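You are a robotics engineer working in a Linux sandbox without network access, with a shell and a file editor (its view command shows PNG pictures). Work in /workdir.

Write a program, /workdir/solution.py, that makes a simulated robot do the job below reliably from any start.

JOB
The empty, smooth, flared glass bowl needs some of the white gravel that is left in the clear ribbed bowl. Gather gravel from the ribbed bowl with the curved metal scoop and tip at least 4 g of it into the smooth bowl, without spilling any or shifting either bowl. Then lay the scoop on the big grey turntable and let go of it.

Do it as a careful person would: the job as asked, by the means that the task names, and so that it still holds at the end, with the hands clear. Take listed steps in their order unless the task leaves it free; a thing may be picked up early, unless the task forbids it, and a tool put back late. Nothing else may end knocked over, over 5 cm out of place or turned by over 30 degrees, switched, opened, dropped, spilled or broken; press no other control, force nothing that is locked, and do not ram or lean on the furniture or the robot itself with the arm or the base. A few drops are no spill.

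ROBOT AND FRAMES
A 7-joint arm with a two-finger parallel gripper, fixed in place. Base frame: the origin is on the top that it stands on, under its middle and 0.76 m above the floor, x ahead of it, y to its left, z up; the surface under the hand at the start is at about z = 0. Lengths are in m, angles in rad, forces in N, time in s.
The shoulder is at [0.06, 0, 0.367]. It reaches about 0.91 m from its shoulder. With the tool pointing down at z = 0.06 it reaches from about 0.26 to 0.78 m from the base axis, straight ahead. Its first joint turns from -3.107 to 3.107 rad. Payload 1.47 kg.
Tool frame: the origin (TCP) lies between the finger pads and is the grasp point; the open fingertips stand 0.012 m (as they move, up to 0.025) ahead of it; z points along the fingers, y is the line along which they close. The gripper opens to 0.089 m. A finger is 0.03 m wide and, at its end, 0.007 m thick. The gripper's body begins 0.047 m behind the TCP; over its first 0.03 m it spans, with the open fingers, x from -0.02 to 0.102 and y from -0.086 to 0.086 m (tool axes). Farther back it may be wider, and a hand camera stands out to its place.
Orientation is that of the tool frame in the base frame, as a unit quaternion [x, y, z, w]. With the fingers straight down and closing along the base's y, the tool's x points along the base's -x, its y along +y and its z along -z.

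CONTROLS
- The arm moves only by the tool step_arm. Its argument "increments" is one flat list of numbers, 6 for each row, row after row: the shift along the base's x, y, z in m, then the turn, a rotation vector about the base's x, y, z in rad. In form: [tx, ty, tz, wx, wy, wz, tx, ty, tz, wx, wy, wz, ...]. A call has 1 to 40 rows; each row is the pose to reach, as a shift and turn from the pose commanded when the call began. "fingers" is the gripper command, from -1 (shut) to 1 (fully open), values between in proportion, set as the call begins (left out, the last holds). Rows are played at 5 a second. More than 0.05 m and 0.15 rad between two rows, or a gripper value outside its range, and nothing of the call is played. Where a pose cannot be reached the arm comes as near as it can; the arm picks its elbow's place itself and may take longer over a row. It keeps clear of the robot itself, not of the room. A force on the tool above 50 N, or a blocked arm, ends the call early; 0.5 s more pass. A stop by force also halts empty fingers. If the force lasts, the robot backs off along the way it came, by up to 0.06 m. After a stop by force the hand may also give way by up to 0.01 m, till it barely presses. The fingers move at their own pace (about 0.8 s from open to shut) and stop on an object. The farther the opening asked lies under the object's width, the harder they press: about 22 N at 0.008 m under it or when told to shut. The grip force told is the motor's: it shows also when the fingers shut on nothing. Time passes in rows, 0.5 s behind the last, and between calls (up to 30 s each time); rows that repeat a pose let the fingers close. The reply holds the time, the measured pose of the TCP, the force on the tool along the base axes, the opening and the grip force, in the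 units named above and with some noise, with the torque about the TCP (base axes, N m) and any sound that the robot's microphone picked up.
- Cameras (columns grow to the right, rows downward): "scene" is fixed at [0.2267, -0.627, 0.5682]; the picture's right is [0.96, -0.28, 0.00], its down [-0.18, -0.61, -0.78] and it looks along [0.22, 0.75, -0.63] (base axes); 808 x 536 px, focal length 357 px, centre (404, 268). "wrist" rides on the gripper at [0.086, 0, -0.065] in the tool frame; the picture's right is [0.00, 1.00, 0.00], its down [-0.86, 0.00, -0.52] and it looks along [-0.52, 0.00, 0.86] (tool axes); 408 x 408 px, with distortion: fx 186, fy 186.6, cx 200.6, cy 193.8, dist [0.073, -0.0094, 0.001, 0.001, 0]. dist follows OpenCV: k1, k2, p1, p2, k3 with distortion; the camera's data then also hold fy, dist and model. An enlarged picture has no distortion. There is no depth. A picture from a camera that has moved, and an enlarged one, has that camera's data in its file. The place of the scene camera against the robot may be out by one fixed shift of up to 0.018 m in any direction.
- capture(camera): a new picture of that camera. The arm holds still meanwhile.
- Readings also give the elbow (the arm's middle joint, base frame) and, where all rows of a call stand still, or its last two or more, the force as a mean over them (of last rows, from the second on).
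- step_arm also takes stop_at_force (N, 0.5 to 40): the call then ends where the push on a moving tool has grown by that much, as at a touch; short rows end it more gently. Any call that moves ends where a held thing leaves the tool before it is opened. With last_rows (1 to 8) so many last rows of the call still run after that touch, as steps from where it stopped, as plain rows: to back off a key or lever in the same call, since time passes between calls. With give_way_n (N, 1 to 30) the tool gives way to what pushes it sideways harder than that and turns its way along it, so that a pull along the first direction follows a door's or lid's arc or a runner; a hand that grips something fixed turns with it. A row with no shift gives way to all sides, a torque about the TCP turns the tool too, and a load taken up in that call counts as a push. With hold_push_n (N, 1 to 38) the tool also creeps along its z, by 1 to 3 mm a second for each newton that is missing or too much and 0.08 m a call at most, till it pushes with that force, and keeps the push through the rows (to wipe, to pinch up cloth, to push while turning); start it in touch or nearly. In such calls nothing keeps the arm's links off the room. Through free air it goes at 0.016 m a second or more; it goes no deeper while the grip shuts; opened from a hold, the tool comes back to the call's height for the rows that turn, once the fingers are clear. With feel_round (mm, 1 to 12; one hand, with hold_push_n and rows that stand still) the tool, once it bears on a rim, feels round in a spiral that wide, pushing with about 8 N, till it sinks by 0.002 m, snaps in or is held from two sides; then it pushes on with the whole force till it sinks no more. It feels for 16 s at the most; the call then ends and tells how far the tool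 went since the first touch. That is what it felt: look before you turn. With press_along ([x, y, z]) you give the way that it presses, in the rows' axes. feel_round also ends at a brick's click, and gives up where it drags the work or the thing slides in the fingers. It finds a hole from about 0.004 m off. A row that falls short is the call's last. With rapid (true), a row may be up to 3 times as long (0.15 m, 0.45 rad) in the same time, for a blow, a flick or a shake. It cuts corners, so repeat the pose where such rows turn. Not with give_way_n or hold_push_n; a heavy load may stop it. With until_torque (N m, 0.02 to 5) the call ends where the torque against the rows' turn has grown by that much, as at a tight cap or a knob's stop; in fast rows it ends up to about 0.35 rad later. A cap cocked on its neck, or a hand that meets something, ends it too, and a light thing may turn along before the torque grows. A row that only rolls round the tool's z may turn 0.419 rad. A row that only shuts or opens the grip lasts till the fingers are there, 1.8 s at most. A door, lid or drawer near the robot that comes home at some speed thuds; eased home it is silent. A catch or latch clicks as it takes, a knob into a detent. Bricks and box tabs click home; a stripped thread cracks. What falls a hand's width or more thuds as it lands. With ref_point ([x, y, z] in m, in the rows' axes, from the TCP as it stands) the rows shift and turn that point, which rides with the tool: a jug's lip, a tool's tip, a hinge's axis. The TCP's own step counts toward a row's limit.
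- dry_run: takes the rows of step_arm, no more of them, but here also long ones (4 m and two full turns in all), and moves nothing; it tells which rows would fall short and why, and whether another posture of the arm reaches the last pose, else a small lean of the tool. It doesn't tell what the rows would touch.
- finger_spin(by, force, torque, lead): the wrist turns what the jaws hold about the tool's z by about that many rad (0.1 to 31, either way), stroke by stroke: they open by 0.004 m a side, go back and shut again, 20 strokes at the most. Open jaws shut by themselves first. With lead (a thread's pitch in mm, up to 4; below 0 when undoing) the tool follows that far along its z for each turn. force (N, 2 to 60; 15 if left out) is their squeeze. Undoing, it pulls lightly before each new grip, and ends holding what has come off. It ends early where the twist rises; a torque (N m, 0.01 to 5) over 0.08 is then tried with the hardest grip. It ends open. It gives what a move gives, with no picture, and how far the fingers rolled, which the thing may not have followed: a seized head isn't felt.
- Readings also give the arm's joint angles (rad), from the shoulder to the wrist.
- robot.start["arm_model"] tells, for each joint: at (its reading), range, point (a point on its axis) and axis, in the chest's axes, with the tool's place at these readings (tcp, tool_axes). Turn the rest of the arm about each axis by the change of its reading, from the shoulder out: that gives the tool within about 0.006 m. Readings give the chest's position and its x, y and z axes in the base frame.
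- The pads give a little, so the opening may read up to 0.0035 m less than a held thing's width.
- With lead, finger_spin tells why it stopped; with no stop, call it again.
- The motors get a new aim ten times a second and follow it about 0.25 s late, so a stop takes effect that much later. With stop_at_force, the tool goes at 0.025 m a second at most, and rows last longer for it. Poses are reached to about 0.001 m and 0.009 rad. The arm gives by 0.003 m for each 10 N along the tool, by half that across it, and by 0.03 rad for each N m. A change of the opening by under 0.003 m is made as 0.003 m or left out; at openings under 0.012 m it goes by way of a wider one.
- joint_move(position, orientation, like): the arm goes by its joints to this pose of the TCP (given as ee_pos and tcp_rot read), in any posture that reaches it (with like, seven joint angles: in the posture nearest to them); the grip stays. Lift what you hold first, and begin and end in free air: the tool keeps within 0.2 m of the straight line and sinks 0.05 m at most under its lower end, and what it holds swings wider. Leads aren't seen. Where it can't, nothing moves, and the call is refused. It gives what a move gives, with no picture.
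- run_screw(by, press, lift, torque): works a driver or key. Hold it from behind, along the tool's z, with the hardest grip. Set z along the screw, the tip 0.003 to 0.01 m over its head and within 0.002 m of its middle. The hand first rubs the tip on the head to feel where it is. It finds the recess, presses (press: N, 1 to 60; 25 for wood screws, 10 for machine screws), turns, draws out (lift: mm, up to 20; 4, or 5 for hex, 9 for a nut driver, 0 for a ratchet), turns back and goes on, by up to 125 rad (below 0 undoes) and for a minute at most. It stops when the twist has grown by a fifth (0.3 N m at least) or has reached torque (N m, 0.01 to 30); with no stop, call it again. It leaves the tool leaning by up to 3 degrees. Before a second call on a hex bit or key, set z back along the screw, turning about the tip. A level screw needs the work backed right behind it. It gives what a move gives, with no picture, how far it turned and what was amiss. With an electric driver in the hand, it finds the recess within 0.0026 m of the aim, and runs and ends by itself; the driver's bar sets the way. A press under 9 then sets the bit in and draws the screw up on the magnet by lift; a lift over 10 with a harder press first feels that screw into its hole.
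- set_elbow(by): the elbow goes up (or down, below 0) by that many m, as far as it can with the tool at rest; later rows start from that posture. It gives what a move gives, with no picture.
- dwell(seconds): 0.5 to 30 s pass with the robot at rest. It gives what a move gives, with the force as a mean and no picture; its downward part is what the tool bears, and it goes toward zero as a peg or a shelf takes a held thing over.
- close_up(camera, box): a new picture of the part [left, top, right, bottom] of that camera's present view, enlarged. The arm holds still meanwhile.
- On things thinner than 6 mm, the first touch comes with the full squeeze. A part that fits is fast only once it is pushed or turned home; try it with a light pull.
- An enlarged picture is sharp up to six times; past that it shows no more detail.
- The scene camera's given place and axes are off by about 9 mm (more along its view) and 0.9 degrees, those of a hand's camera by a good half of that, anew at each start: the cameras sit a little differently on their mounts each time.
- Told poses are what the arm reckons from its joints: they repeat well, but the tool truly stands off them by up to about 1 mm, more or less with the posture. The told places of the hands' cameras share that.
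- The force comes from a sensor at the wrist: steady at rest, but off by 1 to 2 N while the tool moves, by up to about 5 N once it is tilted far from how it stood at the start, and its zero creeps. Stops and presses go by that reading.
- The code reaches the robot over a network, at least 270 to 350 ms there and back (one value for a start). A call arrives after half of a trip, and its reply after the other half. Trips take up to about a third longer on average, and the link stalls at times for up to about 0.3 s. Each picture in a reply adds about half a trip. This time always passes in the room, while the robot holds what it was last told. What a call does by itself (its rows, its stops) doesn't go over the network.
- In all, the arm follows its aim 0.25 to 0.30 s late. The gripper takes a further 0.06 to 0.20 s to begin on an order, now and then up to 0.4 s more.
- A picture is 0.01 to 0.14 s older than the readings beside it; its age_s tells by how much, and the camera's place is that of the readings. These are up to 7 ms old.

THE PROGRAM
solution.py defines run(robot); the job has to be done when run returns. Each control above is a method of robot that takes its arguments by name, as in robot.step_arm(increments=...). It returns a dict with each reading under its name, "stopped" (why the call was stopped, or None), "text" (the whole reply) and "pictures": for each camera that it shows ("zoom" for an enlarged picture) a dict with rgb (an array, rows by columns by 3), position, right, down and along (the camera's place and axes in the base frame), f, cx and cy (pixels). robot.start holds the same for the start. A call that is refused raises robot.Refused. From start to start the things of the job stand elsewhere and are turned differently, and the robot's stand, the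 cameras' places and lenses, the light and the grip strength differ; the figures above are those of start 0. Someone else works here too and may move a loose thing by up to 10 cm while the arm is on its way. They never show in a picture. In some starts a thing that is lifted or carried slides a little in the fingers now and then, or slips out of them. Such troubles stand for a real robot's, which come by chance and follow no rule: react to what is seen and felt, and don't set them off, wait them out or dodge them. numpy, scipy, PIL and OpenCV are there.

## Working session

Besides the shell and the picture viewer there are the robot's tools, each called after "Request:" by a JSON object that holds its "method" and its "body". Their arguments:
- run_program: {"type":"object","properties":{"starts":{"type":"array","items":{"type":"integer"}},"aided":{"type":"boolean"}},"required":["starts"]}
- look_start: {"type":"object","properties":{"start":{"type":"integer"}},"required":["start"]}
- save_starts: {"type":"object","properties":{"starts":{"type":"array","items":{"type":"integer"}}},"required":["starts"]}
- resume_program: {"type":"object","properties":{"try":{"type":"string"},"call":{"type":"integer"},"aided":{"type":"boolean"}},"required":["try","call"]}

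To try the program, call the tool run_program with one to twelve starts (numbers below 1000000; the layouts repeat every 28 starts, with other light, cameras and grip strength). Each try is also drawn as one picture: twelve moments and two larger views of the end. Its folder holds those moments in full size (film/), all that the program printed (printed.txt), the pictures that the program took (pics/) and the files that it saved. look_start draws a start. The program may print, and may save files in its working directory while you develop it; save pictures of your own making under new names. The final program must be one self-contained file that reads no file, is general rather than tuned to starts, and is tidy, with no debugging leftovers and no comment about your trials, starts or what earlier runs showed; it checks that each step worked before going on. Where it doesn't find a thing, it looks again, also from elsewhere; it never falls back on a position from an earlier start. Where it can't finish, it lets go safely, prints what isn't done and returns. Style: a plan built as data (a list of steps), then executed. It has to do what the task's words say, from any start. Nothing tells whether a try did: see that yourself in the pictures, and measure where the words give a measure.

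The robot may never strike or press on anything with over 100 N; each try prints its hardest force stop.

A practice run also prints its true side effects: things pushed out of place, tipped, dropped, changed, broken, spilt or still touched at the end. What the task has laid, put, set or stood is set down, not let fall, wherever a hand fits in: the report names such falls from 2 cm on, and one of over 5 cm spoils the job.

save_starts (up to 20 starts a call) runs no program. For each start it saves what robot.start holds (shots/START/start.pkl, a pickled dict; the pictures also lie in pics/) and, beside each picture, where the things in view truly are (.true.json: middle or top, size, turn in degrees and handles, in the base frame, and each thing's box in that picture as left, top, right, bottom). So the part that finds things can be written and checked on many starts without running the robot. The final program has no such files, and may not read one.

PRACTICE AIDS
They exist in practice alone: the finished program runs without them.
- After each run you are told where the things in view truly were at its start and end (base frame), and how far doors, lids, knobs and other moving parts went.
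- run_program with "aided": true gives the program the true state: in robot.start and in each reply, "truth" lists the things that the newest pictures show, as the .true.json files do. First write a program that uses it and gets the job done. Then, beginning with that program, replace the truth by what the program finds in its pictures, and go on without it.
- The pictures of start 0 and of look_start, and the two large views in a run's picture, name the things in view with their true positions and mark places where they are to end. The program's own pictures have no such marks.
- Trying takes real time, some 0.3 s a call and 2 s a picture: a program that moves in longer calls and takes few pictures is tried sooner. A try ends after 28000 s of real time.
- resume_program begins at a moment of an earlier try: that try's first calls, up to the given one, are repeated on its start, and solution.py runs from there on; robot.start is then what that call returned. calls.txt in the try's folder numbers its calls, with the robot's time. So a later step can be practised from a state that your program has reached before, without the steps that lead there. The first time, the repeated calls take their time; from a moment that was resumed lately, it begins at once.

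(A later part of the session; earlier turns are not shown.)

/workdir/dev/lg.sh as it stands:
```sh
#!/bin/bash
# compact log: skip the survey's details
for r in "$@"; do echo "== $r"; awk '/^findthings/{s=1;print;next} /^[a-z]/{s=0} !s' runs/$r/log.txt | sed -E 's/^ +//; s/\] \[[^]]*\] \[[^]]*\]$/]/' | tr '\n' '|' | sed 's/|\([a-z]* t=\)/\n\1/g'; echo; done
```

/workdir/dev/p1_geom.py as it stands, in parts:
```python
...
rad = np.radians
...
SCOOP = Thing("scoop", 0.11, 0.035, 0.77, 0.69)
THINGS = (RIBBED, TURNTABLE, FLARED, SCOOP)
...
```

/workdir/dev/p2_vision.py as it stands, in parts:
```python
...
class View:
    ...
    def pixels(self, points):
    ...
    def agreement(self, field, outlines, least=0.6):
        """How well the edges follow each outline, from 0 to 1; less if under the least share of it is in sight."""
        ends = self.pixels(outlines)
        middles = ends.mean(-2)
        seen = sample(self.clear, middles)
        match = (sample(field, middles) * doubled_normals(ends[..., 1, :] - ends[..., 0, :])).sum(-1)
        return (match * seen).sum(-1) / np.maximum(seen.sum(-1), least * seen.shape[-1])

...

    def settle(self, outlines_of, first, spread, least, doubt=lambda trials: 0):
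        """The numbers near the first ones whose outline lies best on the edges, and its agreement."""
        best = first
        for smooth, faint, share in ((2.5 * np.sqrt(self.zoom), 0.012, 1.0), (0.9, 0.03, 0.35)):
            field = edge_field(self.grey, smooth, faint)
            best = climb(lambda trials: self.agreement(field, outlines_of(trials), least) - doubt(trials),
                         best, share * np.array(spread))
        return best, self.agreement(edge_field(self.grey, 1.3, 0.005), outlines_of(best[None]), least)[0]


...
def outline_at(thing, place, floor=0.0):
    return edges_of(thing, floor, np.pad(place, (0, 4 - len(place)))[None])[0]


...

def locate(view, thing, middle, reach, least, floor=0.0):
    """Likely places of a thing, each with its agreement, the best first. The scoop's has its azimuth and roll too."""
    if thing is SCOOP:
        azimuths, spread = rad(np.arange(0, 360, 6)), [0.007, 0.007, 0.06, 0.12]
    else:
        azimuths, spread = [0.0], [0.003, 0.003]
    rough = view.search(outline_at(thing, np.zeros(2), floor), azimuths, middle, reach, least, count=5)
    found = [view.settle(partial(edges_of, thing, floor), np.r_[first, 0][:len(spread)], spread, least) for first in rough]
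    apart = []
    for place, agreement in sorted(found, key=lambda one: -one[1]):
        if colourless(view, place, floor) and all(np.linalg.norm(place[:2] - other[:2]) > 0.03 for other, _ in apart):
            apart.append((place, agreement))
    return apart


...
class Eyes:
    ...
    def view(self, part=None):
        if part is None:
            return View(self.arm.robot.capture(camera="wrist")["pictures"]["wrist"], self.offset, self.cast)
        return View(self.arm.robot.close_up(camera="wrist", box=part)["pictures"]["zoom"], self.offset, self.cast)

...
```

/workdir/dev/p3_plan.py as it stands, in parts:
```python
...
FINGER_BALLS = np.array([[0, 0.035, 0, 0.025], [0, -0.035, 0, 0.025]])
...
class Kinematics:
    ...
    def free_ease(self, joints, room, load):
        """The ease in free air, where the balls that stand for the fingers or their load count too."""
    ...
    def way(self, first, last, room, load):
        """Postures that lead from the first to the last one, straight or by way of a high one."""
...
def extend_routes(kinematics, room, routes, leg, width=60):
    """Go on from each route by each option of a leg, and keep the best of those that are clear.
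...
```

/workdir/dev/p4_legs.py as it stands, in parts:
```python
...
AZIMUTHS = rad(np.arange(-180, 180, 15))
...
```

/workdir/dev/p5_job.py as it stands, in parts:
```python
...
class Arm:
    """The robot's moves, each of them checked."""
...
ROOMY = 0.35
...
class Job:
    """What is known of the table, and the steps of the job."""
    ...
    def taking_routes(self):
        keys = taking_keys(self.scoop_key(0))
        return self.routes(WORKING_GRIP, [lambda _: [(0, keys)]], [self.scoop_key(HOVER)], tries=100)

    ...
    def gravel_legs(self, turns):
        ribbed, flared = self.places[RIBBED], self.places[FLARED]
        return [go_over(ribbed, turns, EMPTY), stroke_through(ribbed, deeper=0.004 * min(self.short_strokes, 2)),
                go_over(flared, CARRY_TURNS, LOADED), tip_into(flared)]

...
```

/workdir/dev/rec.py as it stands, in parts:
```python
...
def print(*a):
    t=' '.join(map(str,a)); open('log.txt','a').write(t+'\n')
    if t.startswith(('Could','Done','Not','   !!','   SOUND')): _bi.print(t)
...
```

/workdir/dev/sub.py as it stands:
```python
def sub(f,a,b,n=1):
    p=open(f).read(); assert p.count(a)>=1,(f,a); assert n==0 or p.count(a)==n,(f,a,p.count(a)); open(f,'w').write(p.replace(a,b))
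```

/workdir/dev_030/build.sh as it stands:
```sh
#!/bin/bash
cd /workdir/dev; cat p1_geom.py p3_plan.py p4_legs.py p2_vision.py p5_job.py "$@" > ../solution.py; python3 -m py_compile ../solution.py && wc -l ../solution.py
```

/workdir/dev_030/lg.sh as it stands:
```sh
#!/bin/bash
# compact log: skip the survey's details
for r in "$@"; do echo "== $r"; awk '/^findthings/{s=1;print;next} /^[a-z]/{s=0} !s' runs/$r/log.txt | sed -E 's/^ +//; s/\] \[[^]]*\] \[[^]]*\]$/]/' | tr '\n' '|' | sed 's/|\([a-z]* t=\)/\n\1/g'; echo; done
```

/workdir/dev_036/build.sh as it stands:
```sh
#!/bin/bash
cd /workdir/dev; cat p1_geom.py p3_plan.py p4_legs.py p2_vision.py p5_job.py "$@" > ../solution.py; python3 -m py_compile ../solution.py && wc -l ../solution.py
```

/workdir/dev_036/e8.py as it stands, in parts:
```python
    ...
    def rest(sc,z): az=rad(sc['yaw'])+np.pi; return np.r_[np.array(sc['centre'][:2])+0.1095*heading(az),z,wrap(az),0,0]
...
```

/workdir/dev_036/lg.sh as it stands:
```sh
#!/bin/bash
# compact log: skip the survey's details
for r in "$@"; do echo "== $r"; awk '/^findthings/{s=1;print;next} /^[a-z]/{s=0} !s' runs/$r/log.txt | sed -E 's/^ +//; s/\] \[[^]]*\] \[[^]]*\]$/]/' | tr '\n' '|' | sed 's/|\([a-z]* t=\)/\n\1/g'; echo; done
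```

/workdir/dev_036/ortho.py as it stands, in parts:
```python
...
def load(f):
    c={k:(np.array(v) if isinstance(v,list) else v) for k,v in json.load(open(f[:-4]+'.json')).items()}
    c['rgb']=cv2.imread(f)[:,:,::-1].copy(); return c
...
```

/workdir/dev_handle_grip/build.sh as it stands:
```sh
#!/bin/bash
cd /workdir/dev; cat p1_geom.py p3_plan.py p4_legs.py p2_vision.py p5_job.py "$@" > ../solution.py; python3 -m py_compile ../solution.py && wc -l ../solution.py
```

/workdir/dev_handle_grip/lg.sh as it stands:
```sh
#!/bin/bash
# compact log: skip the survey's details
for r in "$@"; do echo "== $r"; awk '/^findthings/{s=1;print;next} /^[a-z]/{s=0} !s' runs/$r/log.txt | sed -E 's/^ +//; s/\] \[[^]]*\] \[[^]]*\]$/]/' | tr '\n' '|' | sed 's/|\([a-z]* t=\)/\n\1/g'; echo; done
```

```bash
cd /workdir; bash dev/lg.sh 049_start493 049_start437 049_start465 | cut -c1-420
```

```text
== 049_start493
findthings t=0.0
presentscoop t=23.4
takescoop t=23.4|Could not take the scoop: there is no clear way.
findthings t=30.9
presentscoop t=40.3
takescoop t=40.3|route ease 0.36 [[247.0, 0.0, 9.0], [352.0, -4.0, 0.0], [352.0, 48.0, -51.0]]|#13 scoop r0.13 [[ 0.28   0.344  4.309 -0.126] a0.83 v0.99] [[0.304 0.377 1.237 0.913] a0.64 v0.72] [[ 0.328  0.457  1.152 -0.06 ] a0.63 v0.48]|#14 scoop r0.13 [[ 0.28   0.345  4.297 -0.105] a0.84 v0.87] [[0.324 0.37  1.166 0.025] a0.63 v0.49] [[ 0.298  0.44   0.826 -0.442] a0.62 v0.48]|close [] 0.0744|#15 slide [-1.1 -0.5 
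bringscoop t=64.6|route ease 0.57 [[-7.0, -4.0, 0.0], [-7.0, 48.0, -51.0], [-27.0, -18.0, 0.0], [-32.0, 33.0, -23.0]]|#16 slide [-0.8 -0.6 -1.9  1.1 -0.1] a0.88 gap 0.0744|#16 ribbed r0.13 [[0.82  0.418] a0.85 v0.72 gnan] [[0.847 0.461] a0.30 v0.65 gnan] [[0.797 0.32 ] a0.27 v0.61 g0.034]
gather t=68.9|route ease 0.65 [[-7.0, -4.0, 0.0], [-7.0, 48.0, -51.0], [-27.0, -18.0, 0.0], [-32.0, 33.0, -23.0]]|#17 slide [-1.8 -0.9  0.5  1.9 -0.3] a0.86 gap 0.0744|count_load -> 13
tip t=82.7|route ease 0.94 [[-27.0, -18.0, 0.0], [-32.0, 33.0, -23.0]]|#18 slide [-1.6 -0.4  1.   1.6 -0.9] a0.91 gap 0.0744|#18 smooth r0.13 [[0.636 0.217] a0.69 v0.47] [[0.696 0.19 ] a0.46 v0.38] [[0.673 0.11 ] a0.39 v0.28]|#19 slide [-1.5 -0.9  0.8  2.  -0.7] a0.84 gap 0.0744|count_load -> 0
layscoop t=96.1|route ease 0.76 [[-60.0, 0.0, 0.0]]|#20 slide [-1.8 -0.4  1.   1.1 -0.1] a0.89 gap 0.0744|#20 turnta r0.13 [[0.417 0.019] a0.79 v0.42 gnan] [[ 0.338 -0.063] a0.51 v0.25 g0.013] [[ 0.364 -0.039] a0.50 v0.29 g0.011]|stop: row 6: the force on the tool changed by [-0.2, 0.1, -1.3] z 0.0569 scoopz 0 t 104.7
measure t=108.9|#21 smooth r0.13 [[0.636 0.222] a0.96 v1.00] [[0.626 0.153] a0.25 v1.00] [[0.575 0.215] a0.18 v1.00]|count_pebbles -> 16
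checkscoop t=112.2|#23 scoop r0.13 [[ 0.428  0.027  5.214 -0.041] a0.78 v1.00] [[ 0.468 -0.05   2.023  0.123] a0.53 v1.00] [[ 0.5   -0.01   2.734  0.44 ] a0.38 v1.00]|Done: about 14 g of gravel show in the smooth bowl, and the scoop lies on the turntable.
end t= 117.5|
== 049_start437
findthings t=0.0
presentscoop t=24.1
takescoop t=24.1|route ease 0.39 [[246.0, 0.0, 9.0], [351.0, -4.0, 0.0], [351.0, 48.0, -51.0]]|#9 scoop r0.13 [[ 0.28   0.343  4.316 -0.193] a0.82 v1.00] [[0.33  0.458 1.181 0.037] a0.68 v0.48] [[ 0.329  0.365  1.097 -0.263] a0.61 v0.62]|#10 scoop r0.13 [[ 0.281  0.344  4.284 -0.122] a0.86 v0.87] [[0.295 0.383 1.181 0.354] a0.64 v0.62] [[ 0.325  0.37   1.155 -0.076] a0.64 v0.50]|close [] 0.0744|#11 slide [-0.9 -0.9 -
bringscoop t=47.1|route ease 0.52 [[-9.0, -4.0, 0.0], [-9.0, 48.0, -51.0], [-29.0, -18.0, 0.0], [-33.0, 33.0, -23.0]]|#12 slide [-0.5 -1.  -2.3  1.2 -1.2] a0.87 gap 0.0744|#12 ribbed r0.13 [[0.817 0.417] a0.91 v0.72 gnan] [[0.789 0.431] a0.30 v0.57 gnan] [[0.763 0.369] a0.27 v0.44 gnan]
gather t=51.2|route ease 0.56 [[-8.0, -4.0, 0.0], [-8.0, 48.0, -51.0], [-28.0, -18.0, 0.0], [-33.0, 33.0, -23.0]]|#13 slide [-1.9 -0.7  0.5  0.8 -0.5] a0.81 gap 0.0744|count_load -> 10
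tip t=65.0|route ease 0.70 [[11.0, -18.0, 0.0], [16.0, 20.0, 35.0]]|#14 slide [-1.6 -0.5  0.6  0.2  0.8] a0.74 gap 0.0744|#14 smooth r0.13 [[0.636 0.224] a0.68 v0.54] [[0.715 0.298] a0.35 v0.36] [[0.627 0.134] a0.29 v0.47]|#15 slide [-2.  -0.4 -0.1  0.6  0.3] a0.80 gap 0.0744|count_load -> 0
layscoop t=78.8|route ease 1.00 [[-60.0, 0.0, 0.0]]|#16 slide [-1.8 -0.9  0.9  1.  -0.8] a0.91 gap 0.0744|#16 turnta r0.13 [[0.417 0.019] a0.68 v0.46 gnan] [[ 0.36  -0.041] a0.47 v0.29 g0.012] [[0.38  0.029] a0.37 v0.25 gnan]|stop: row 6: the force on the tool changed by [0.2, 0.0, -1.3] z 0.0571 scoopz 0 t 88.6
measure t=92.4|#17 smooth r0.13 [[0.635 0.222] a0.94 v1.00] [[0.665 0.276] a0.21 v1.00] [[0.617 0.162] a0.20 v1.00]|count_pebbles -> 15
checkscoop t=96.5|#19 scoop r0.13 [[ 0.425  0.03   5.222 -0.057] a0.80 v1.00] [[ 0.464 -0.049  1.984  0.196] a0.49 v1.00] [[0.385 0.018 4.844 0.322] a0.40 v1.00]|Done: about 13 g of gravel show in the smooth bowl, and the scoop lies on the turntable.
end t= 101.6|
== 049_start465
findthings t=0.0
presentscoop t=21.5
takescoop t=21.5|route ease 0.47 [[247.0, 0.0, 9.0], [352.0, -4.0, 0.0], [352.0, 48.0, -51.0]]|#9 scoop r0.13 [[ 0.342  0.408  4.298 -0.15 ] a0.80 v0.44] [[0.262 0.394 5.5   0.027] a0.47 v0.70] [[ 0.321  0.326  1.383 -0.383] a0.42 v0.69]|Could not take the scoop: the scoop has moved.
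findthings t=37.7
presentscoop t=39.5|#12 scoop r0.13 [[ 0.344  0.409  4.275 -0.153] a0.80 v1.00] [[0.308 0.33  1.142 0.148] a0.54 v0.80] [[ 0.238  0.333  1.222 -0.252] a0.54 v0.51]|#13 scoop r0.13 [[ 0.344  0.409  4.269 -0.149] a0.78 v1.00] [[ 0.242  0.332  1.271 -0.296] a0.54 v0.49] [[0.307 0.33  1.136 0.139] a0.47 v0.78]|close [0] 0.0735
takescoop t=68.1|route ease 0.75 [[265.0, 0.0, 9.0], [355.0, -4.0, 0.0], [355.0, 48.0, -51.0]]|#14 scoop r0.13 [[ 0.347  0.369  4.616 -0.162] a0.81 v0.87] [[0.357 0.407 1.594 1.045] a0.78 v0.62] [[0.322 0.414 1.458 0.438] a0.59 v0.61]|#15 scoop r0.13 [[ 0.347  0.369  4.613 -0.265] a0.83 v0.81] [[0.346 0.41  1.545 0.688] a0.68 v0.57] [[ 0.379  0.407  1.516 -0.504] a0.66 v0.50]|close [] 0.0744|#16 slide [-0.5 -0.4 -3.3
findthings t=90.6
presentscoop t=92.3
takescoop t=92.3|route ease 0.48 [[261.0, 0.0, 9.0], [351.0, -4.0, 0.0], [351.0, 48.0, -51.0]]|#19 scoop r0.13 [[ 0.362  0.347  4.564 -0.149] a0.84 v0.87] [[0.375 0.386 1.515 1.116] a0.78 v0.63] [[0.337 0.394 1.42  0.233] a0.60 v0.56]|#20 scoop r0.13 [[ 0.362  0.349  4.562 -0.254] a0.82 v0.81] [[0.365 0.39  1.475 0.702] a0.68 v0.57] [[ 0.396  0.385  1.466 -0.501] a0.65 v0.50]|close [] 0.0741|#21 slide [-0.9 -0.3 -3.9
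findthings t=117.8
presentscoop t=121.2
takescoop t=121.2|route ease 0.81 [[262.0, 0.0, 9.0], [352.0, -4.0, 0.0], [352.0, 48.0, -51.0]]|#24 scoop r0.13 [[ 0.362  0.341  4.58  -0.126] a0.83 v0.85] [[0.373 0.379 1.57  0.996] a0.81 v0.62] [[0.335 0.388 1.477 0.756] a0.58 v0.61]|#25 scoop r0.13 [[ 0.362  0.342  4.58  -0.25 ] a0.83 v0.81] [[0.364 0.382 1.5   0.664] a0.67 v0.57] [[ 0.396  0.377  1.467 -0.753] a0.67 v0.52]|close [] 0.0741|#26 slide [-0.6 -0.3 -4.
findthings t=146.5
presentscoop t=148.8
takescoop t=148.8|route ease 0.82 [[263.0, 0.0, 9.0], [353.0, -4.0, 0.0], [353.0, 48.0, -51.0]]|#29 scoop r0.13 [[ 0.361  0.325  4.569 -0.021] a0.82 v0.85] [[ 0.381  0.361  1.41  -1.141] a0.75 v0.63] [[0.338 0.371 1.408 0.507] a0.60 v0.61]|#30 scoop r0.13 [[ 0.36   0.325  4.577 -0.263] a0.82 v0.83] [[0.331 0.371 1.471 0.428] a0.69 v0.52] [[ 0.393  0.361  1.488 -0.545] a0.68 v0.51]|close [] 0.0744|#31 slide [-1.9 -0.2
bringscoop t=171.8|route ease 0.26 [[-7.0, -4.0, 0.0], [-7.0, 48.0, -51.0], [-27.0, -18.0, 0.0], [-32.0, 33.0, -23.0]]|#32 slide [-2.2 -0.4 -2.2 -0.6  2. ] a0.84 gap 0.0744|#32 ribbed r0.13 [[0.818 0.417] a0.89 v0.74 gnan] [[0.843 0.531] a0.21 v0.67 g0.012] [[0.785 0.517] a0.20 v0.46 gnan]
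gather t=177.2|route ease 0.71 [[-8.0, -4.0, 0.0], [-8.0, 48.0, -51.0], [-28.0, -18.0, 0.0], [-33.0, 33.0, -23.0]]|#33 slide [11.4 -0.  -1.3 -0.3  0.1] a0.90 gap 0.0735|count_load -> 7
tip t=191.4|route ease 0.93 [[-29.0, -18.0, 0.0], [-34.0, 33.0, -23.0]]|#34 slide [14.8 -0.   0.2 -0.5 -0.8] a0.88 gap 0.0732|#34 smooth r0.13 [[0.636 0.217] a0.79 v0.44] [[0.688 0.194] a0.56 v0.33] [[0.606 0.323] a0.20 v0.25]|#35 slide [18.9 -0.1  0.3 -0.2  0. ] a0.82 gap 0.0729|count_load -> 0
layscoop t=206.3|route ease 0.55 [[-75.0, 0.0, 0.0]]|#36 slide [24.9 -0.2 -0.3 -0.4 -0.5] a0.86 gap 0.072|#36 turnta r0.13 [[0.416 0.019] a0.78 v0.43 gnan] [[ 0.341 -0.05 ] a0.42 v0.37 g0.014] [[0.366 0.045] a0.30 v0.25 gnan]|stop: row 6: the force on the tool changed by [-0.1, -0.6, 0.6] z 0.0562 scoopz 0 t 215.2
measure t=219.4|#37 smooth r0.13 [[0.635 0.22 ] a0.94 v1.00] [[0.661 0.273] a0.25 v1.00] [[0.623 0.151] a0.24 v1.00]|count_pebbles -> 11
checkscoop t=222.7|#39 scoop r0.13 [[ 0.423  0.015  4.967 -0.149] a0.77 v1.00] [[ 0.456 -0.068  2.106 -0.5  ] a0.52 v1.00] [[ 0.436  0.06   1.928 -1.822] a0.51 v1.00]|Done: about 9 g of gravel show in the smooth bowl, and the scoop lies on the turntable.
end t= 227.7|
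```

```bash
cd /workdir; ls runs/049_start493/*.pkl | head -16; head -20 runs/049_start493/log.txt | cut -c1-200; cat > dev/t_493.py <<'E'
import sys,time; sys.path.insert(0,'dev'); from t_pres3 import *
run='049_start493'
st=pickle.load(open(f'runs/{run}/001_start.pkl','rb')); r=R(); r.start=st
j=Job.__new__(Job); j.arm=Arm(r); j.kinematics=K=j.arm.kinematics; j.eyes=R(); j.eyes.scene_camera=np.array(st['pictures']['scene']['position']); j.eyes.slide=np.zeros(5); j.short_strokes=0
d=rec(run,int(sys.argv[1])); d2=rec(run,int(sys.argv[1])+1); j.places={th:d2['places'][th.name] for th in THINGS}; print(j.places.values(), d.keys())
j.arm.reading=d if 'joint angles' in d else None
print(j.arm.joints)
routes=j.taking_routes(); onward=routes
for leg in j.gravel_legs(AZIMUTHS)[:2]: onward=extend_routes(K,j.room,onward,leg)
for name,RR in (('onward',[x for x in onward if x.ease>ROOMY]),('routes',routes)):
    print(name,len(RR))
    for x in RR[:12]: print('  e%.2f'%x.ease,x.first.round(2),'free %.2f'%K.free_ease(x.first[None],j.room,FINGER_BALLS)[0],K.way(j.arm.joints,x.first,j.room,FINGER_BALLS) is not None)
E
OMP_NUM_THREADS=1 python3 dev/t_493.py 8
```

```text
runs/049_start493/001_start.pkl
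runs/049_start493/002_findthings.pkl
runs/049_start493/003_findthings.pkl
runs/049_start493/004_findthings.pkl
runs/049_start493/005_findthings.pkl
runs/049_start493/006_findthings.pkl
runs/049_start493/007_findthings.pkl
runs/049_start493/008_findthings.pkl
runs/049_start493/009_findthings.pkl
runs/049_start493/010_findthings.pkl
runs/049_start493/011_findthings.pkl
runs/049_start493/012_findthings.pkl
runs/049_start493/013_takescoop.pkl
runs/049_start493/014_takescoop.pkl
runs/049_start493/015_takescoop.pkl
runs/049_start493/016_bringscoop.pkl
findthings t=0.0
      #2 ribbed r0.60 [[0.816 0.426] a0.79 v1.00 g0.062] [[0.428 0.049] a0.73 v0.83 g0.003] [[0.811 0.379] a0.48 v1.00 g0.055]
      #3 ribbed r0.04 [[0.819 0.427] a0.90 v1.00 g0.187]
      #3 turnta r0.60 [[0.862 0.457] a0.73 v1.00 g0.045] [[0.418 0.025] a0.71 v0.81 g0.003] [[0.849 0.405] a0.50 v1.00 g0.057]
      #4 turnta r0.04 [[0.419 0.026] a0.91 v0.81 g0.003] [[0.388 0.011] a0.16 v0.79 g0.003]
      #4 smooth r0.60 [[0.639 0.226] a0.79 v1.00] [[0.778 0.39 ] a0.62 v1.00] [[0.836 0.434] a0.52 v1.00]
      #5 smooth r0.04 [[0.637 0.226] a0.99 v1.00]
      #5 scoop r0.60 [[-0.003  0.187  0.036  0.294] a0.60 v0.75] [[ 0.231 -0.018  4.925 -0.36 ] a0.54 v1.00] [[ 0.24  -0.101  1.703  0.629] a0.49 v0.86]
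      #6 scoop r0.04 [[-0.008  0.212  6.333 -1.467] a0.43 v0.52]
      #7 scoop r0.60 [[ 0.212 -0.628  0.609 -0.118] a0.53 v0.79] [[ 0.348 -0.189  2.153 -0.132] a0.49 v1.00] [[ 0.148  0.118  1.555 -0.05 ] a0.43 v1.00]
      #8 scoop r0.60 [[ 0.577  0.781  4.068 -1.416] a0.82 v0.75] [[ 0.276  0.354  4.285 -0.512] a0.64 v1.00] [[0.106 0.149 3.134 0.233] a0.50 v0.84]
      #9 scoop r0.04 [[0.575 0.778 0.8   1.426] a0.81 v0.69]
presentscoop t=23.4
takescoop t=23.4
Could not take the scoop: there is no clear way.
findthings t=30.9
      #10 scoop r0.60 [[0.836 0.959 3.873 0.035] a0.50 v1.00] [[ 0.285  0.507  3.909 -0.156] a0.46 v0.78] [[ 1.02   0.639  0.168 -0.225] a0.36 v0.94]
      #11 scoop r0.60 [[0.271 0.35  4.259 0.439] a0.80 v0.88] [[ 0.963 -0.044  3.777  1.333] a0.60 v0.72] [[ 0.314  0.332  4.371 -1.173] a0.54 v0.98]
      #12 scoop r0.04 [[ 0.283  0.346  4.314 -0.191] a0.95 v0.90] [[ 0.315  0.377  1.137 -0.681] a0.73 v0.69]
presentscoop t=40.3Traceback (most recent call last):
  File "/workdir/dev/t_493.py", line 5, in <module>
    d=rec(run,int(sys.argv[1])); d2=rec(run,int(sys.argv[1])+1); j.places={th:d2['places'][th.name] for th in THINGS}; print(j.places.values(), d.keys())
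                                                                              ~~~~~~~~~~~~^^^^^^^^^
KeyError: 'scoop'
```

```bash
cd /workdir; python3 - <<'E'
import re,glob,numpy as np
pat=re.compile(r'\[\[([^\]]*)\] a([\d.]+) v([\d.]+)')
A=[];B=[]
for f in sorted(glob.glob('runs/04[4-9]_*/log.txt')+glob.glob('runs/038_*/log.txt')+glob.glob('runs/032_*/log.txt')):
    for l in open(f):
        if ' scoop r' not in l: continue
        m=pat.findall(l)
        if not m: continue
        p=np.array(m[0][0].split(),float); a=float(m[0][1]); r=l.split(' scoop r')[1][:4]
        if r=='0.04' and a>.66: A.append((a,abs(p[3]),f[5:17],l.split()[0],p.round(2).tolist(),m[0][2]))
        if r=='0.13': B.append((a,abs(p[3]),f[5:17],l.split()[0],p.round(2).tolist()))
print(len(A),len(B))
print('identify, roll>0.35'); [print(x) for x in A if x[1]>.35]
print('identify, roll<=0.35, a<0.82'); [print(x) for x in sorted(A) if x[1]<=.35 and x[0]<.82]
print('follow, roll>0.35'); [print(x) for x in B if x[1]>.35]
E
python3 - <<'E'
import sys; sys.path.insert(0,'/workdir/dev'); import os; os.chdir('/workdir'); from lib import *
ims=[]
for n in (8,9):
    d=rec('049_start493',n); ims.append(cv2.resize(np.asarray(d['pic']['rgb']).astype(np.uint8),(500,500)))
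cv2.imwrite('/tmp/m.png',np.hstack(ims)[...,::-1])
E
```

```text
Traceback (most recent call last):
  File "<stdin>", line 10, in <module>
IndexError: index 3 is out of bounds for axis 0 with size 3
```

View /tmp/m.png

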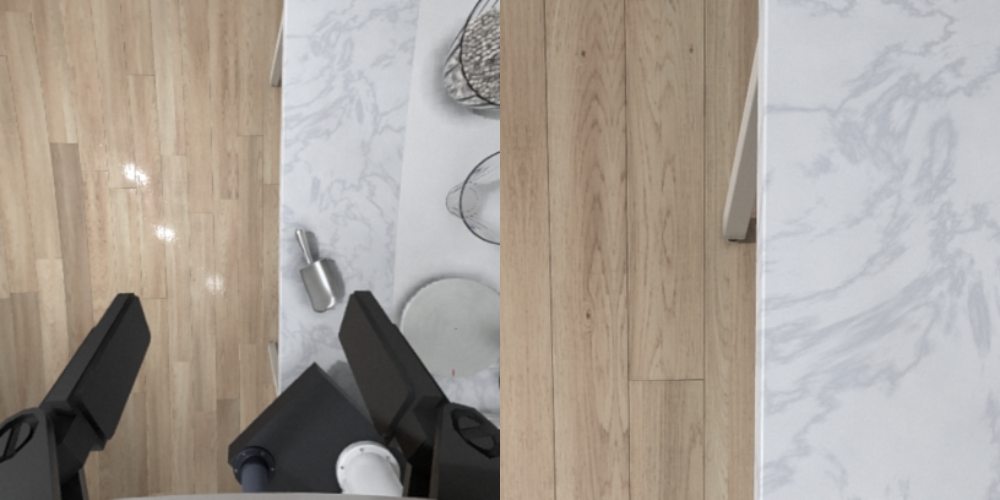

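```bash
cd /workdir; cat > /tmp/g.py <<'E'
import re,glob,numpy as np,sys
pat=re.compile(r'\[\[([^\]]*)\] a([\d.]+) v([\d.]+)')
A=[];B=[]
for f in sorted(sum([glob.glob(f'runs/{p}_*/log.txt') for p in sys.argv[1:]],[])):
    for l in open(f):
        if ' scoop r' not in l: continue
        m=pat.findall(l)
        if not m: continue
        p=np.array(m[0][0].split(),float); a=float(m[0][1]); r=l.split(' scoop r')[1][:4]
        if len(p)<4: continue
        if r=='0.04' and a>.66: A.append((a,float(abs(p[3])),f[5:17],l.split()[0],p.round(2).tolist(),m[0][2]))
        if r=='0.13': B.append((a,float(abs(p[3])),f[5:17],l.split()[0],p.round(2).tolist()))
print(len(A),len(B))
print('identify, roll>0.35'); [print(x) for x in A if x[1]>.35]
print('identify, roll<=0.35, a<0.82'); [print(x) for x in sorted(A) if x[1]<=.35 and x[0]<.82]
print('follow, roll>0.35'); [print(x) for x in B if x[1]>.35]
print('follow a: ',np.percentile([b[0] for b in B],[0,1,5,25,50]))
E
python3 /tmp/g.py '04[4-9]' 038
```

```text
78 235
identify, roll>0.35
(0.81, 1.426, '049_start493', '#9', [0.57, 0.78, 0.8, 1.43], '0.69')
identify, roll<=0.35, a<0.82
(0.81, 0.22, '044_start411', '#7', [0.83, -0.04, 6.2, -0.22], '1.00')
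follow, roll>0.35
(0.72, 0.606, '038_start79/', '#19', [0.79, 0.27, 0.47, 0.61])
(0.72, 0.615, '038_start81/', '#19', [0.8, 0.28, 0.47, 0.62])
(0.78, 0.605, '038_start82/', '#23', [0.85, 0.22, 0.49, 0.6])
(0.74, 0.6, '038_start84/', '#17', [0.85, 0.29, 0.47, 0.6])
(0.73, 0.575, '038_start86/', '#19', [0.75, 0.23, 0.72, 0.57])
(0.73, 0.53, '038_start87/', '#19', [0.84, 0.27, 0.21, 0.53])
(0.75, 0.58, '038_start88/', '#19', [0.74, 0.28, 0.74, 0.58])
(0.78, 0.386, '044_start404', '#21', [0.32, -0.28, 4.74, -0.39])
(0.71, 0.593, '044_start408', '#19', [0.75, 0.29, 0.73, 0.59])
(0.83, 0.462, '044_start410', '#24', [0.8, 0.26, 5.98, 0.46])
(0.73, 0.595, '044_start412', '#24', [0.78, 0.23, 0.72, 0.6])
(0.74, 0.605, '044_start413', '#29', [0.42, 0.03, 4.39, 0.6])
(0.75, 0.588, '046_start412', '#19', [0.78, 0.22, 0.21, 0.59])
(0.74, 0.579, '046_start414', '#19', [0.75, 0.28, 0.7, 0.58])
(0.73, 0.573, '046_start417', '#19', [0.79, 0.28, 0.75, 0.57])
(0.74, 0.594, '046_start418', '#19', [0.85, 0.23, 0.45, 0.59])
(0.78, 0.373, '046_start419', '#19', [0.69, 0.29, 1.62, -0.37])
(0.75, 1.304, '046_start420', '#22', [0.92, 0.38, 3.41, 1.3])
(0.76, 0.582, '046_start421', '#19', [0.75, 0.27, 0.46, 0.58])
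(0.75, 0.597, '046_start422', '#19', [0.74, 0.24, 0.73, 0.6])
(0.73, 0.589, '046_start423', '#19', [0.84, 0.28, 0.46, 0.59])
(0.7, 0.617, '046_start424', '#19', [0.76, 0.28, 0.84, -0.62])
(0.89, 0.475, '048_start432', '#12', [0.39, 0.01, 5.32, -0.48])
(0.73, 0.599, '048_start434', '#21', [0.84, 0.28, 0.46, 0.6])
(0.73, 0.593, '048_start435', '#19', [0.79, 0.28, 0.2, 0.59])
(0.73, 0.59, '048_start436', '#19', [0.74, 0.28, 0.72, 0.59])
(0.75, 0.572, '048_start438', '#19', [0.79, 0.27, 0.73, 0.57])
(0.72, 0.575, '049_start472', '#17', [0.42, 0.02, 4.65, 0.57])
follow a:  [0.7    0.7134 0.73   0.805  0.85  ]
```

```bash
cd /workdir/dev; python3 - <<'E'
from sub import sub
sub('p2_vision.py','''def locate(view, thing, middle, reach, least, floor=0.0):''','''def overturned(trials):
    """How much farther a thing is rolled than it can rest. Rolled on edge, the scoop's outline would fit any line."""
    return np.maximum(np.abs(trials[:, 3:]) - rad(35), 0).sum(1)


def locate(view, thing, middle, reach, least, floor=0.0):''')
sub('p2_vision.py','''    found = [view.settle(partial(edges_of, thing, floor), np.r_[first, 0][:len(spread)], spread, least) for first in rough]
''','''    found = [view.settle(partial(edges_of, thing, floor), np.r_[first, 0][:len(spread)], spread, least, overturned)
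             for first in rough]
''')
sub('p2_vision.py','def settle(self, outlines_of, first, spread, least, doubt=lambda trials: 0):','def settle(self, outlines_of, first, spread, least, doubt):')
sub('p2_vision.py','''"""The numbers near the first ones whose outline lies best on the edges, and its agreement."""''','''"""The numbers near the first ones whose outline lies best on the edges, less their doubt, and its agreement."""''')
E
cd ..; cat > /tmp/t.py <<'E'
import sys; sys.path.insert(0,'/workdir/dev'); from lib import *
np.set_printoptions(suppress=True,precision=3)
def show(run,n,mid,reach,least,floor=0.):
    d=rec(run,n); v=view(d); F=locate(v,SCOOP,v.position[:2] if mid is None else np.array(mid),reach,least,floor); print(run,n,[(p.round(2).tolist(),round(float(a),2)) for p,a in F[:3]])
show('049_start493',8,None,.6,.75); show('049_start493',9,[.577,.781],.04,.75)
for run,n in (('046_start420',22),('046_start424',19),('048_start436',19),('049_start472',17),('049_start465',24)):
    d=rec(run,n); p=d['places']['scoop']; show(run,n,p[:2],.13,.5,.027 if 'check' in d['file'] else 0)
d=rec('048_start436',19); v=view(d); p=d['places']['scoop']; im=np.clip(v.rgb,0,255).astype(np.uint8)
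c=v.pixels(np.r_[p[:2],.05]).astype(int); k=6; crop=cv2.resize(im[c[1]-65:c[1]+65,c[0]-65:c[0]+65],None,fx=k,fy=k,interpolation=cv2.INTER_CUBIC); c2=crop.copy()
pl=locate(v,SCOOP,p[:2],.13,.5,.027)[0][0]
for a,b in (v.pixels(outline_at(SCOOP,pl,.027))-(c-65))*k: cv2.line(c2,tuple(a.astype(int)),tuple(b.astype(int)),(255,0,0),1)
cv2.imwrite('/tmp/m.png',np.hstack([crop,c2])[...,::-1])
E
OMP_NUM_THREADS=1 python3 /tmp/t.py
```

```text
049_start493 8 [([0.28, 0.35, 4.28, -0.51], 0.64), ([0.11, 0.15, 3.13, 0.23], 0.5), ([0.25, 0.27, 0.99, -0.41], 0.49)]
049_start493 9 [([0.59, 0.76, 0.46, 0.61], 0.3), ([0.58, 0.8, 2.1, -0.61], 0.23)]
046_start420 22 [([0.84, 0.28, 0.46, 0.61], 0.72), ([0.9, 0.34, 3.48, 0.61], 0.49)]
046_start424 19 [([0.76, 0.29, 0.84, -0.61], 0.69), ([0.82, 0.34, 3.88, 0.61], 0.45), ([0.76, 0.39, 4.38, 0.61], 0.43)]
048_start436 19 [([0.74, 0.28, 0.72, 0.59], 0.73), ([0.86, 0.32, 0.46, 0.5], 0.45), ([0.7, 0.26, 3.97, -0.61], 0.39)]
049_start472 17 [([0.42, 0.02, 4.65, 0.57], 0.72), ([0.38, -0.06, 1.08, 0.39], 0.44), ([0.41, -0.07, 1.18, 0.22], 0.43)]
049_start465 24 [([0.36, 0.34, 4.58, -0.13], 0.83), ([0.36, 0.38, 1.49, 0.61], 0.68), ([0.41, 0.37, 1.4, -0.27], 0.47)]
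```

View /tmp/m.png

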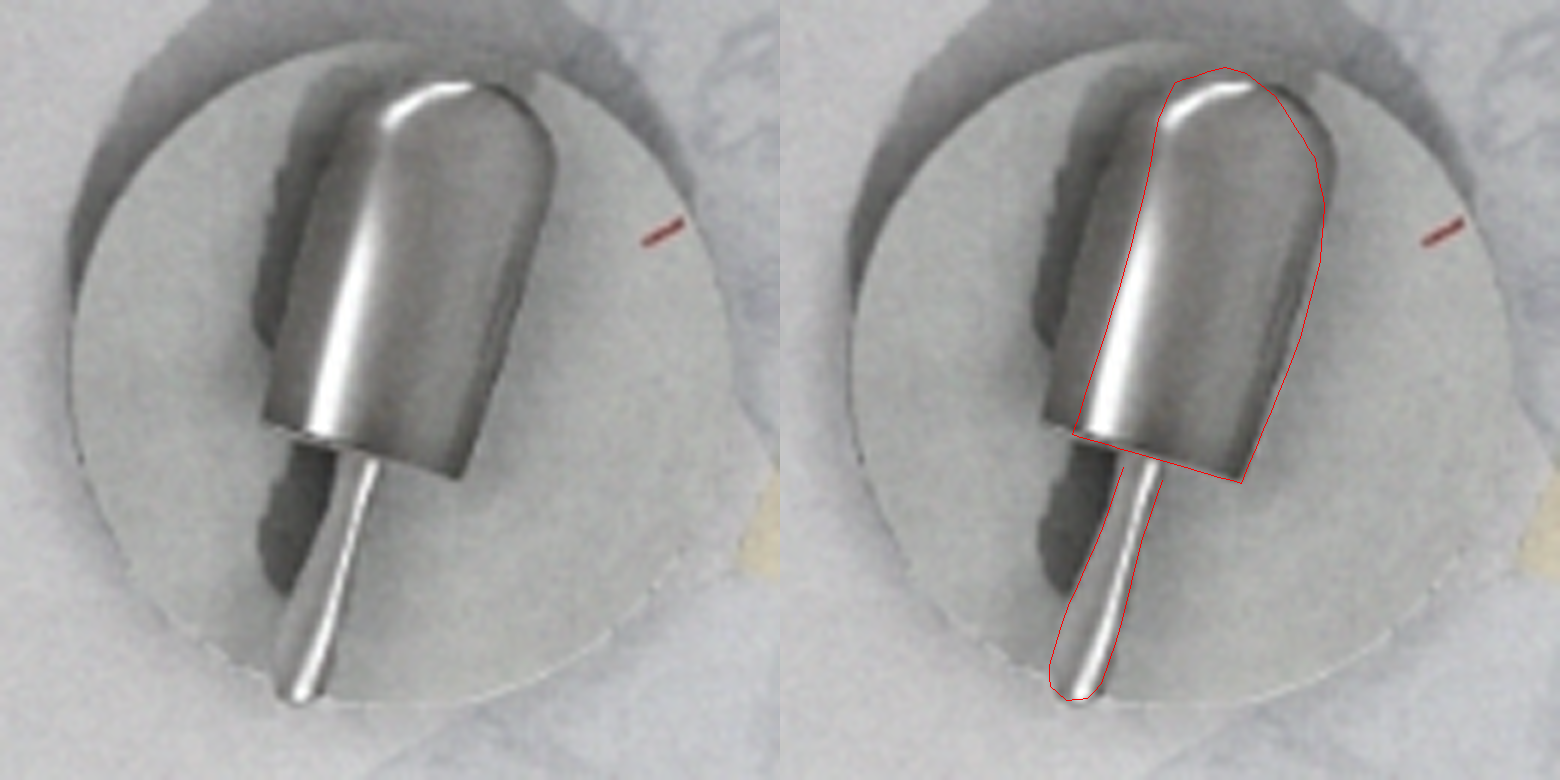

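```bash
cd /workdir; bash dev/build.sh rec.py
```

```text
1528 ../solution.py
```

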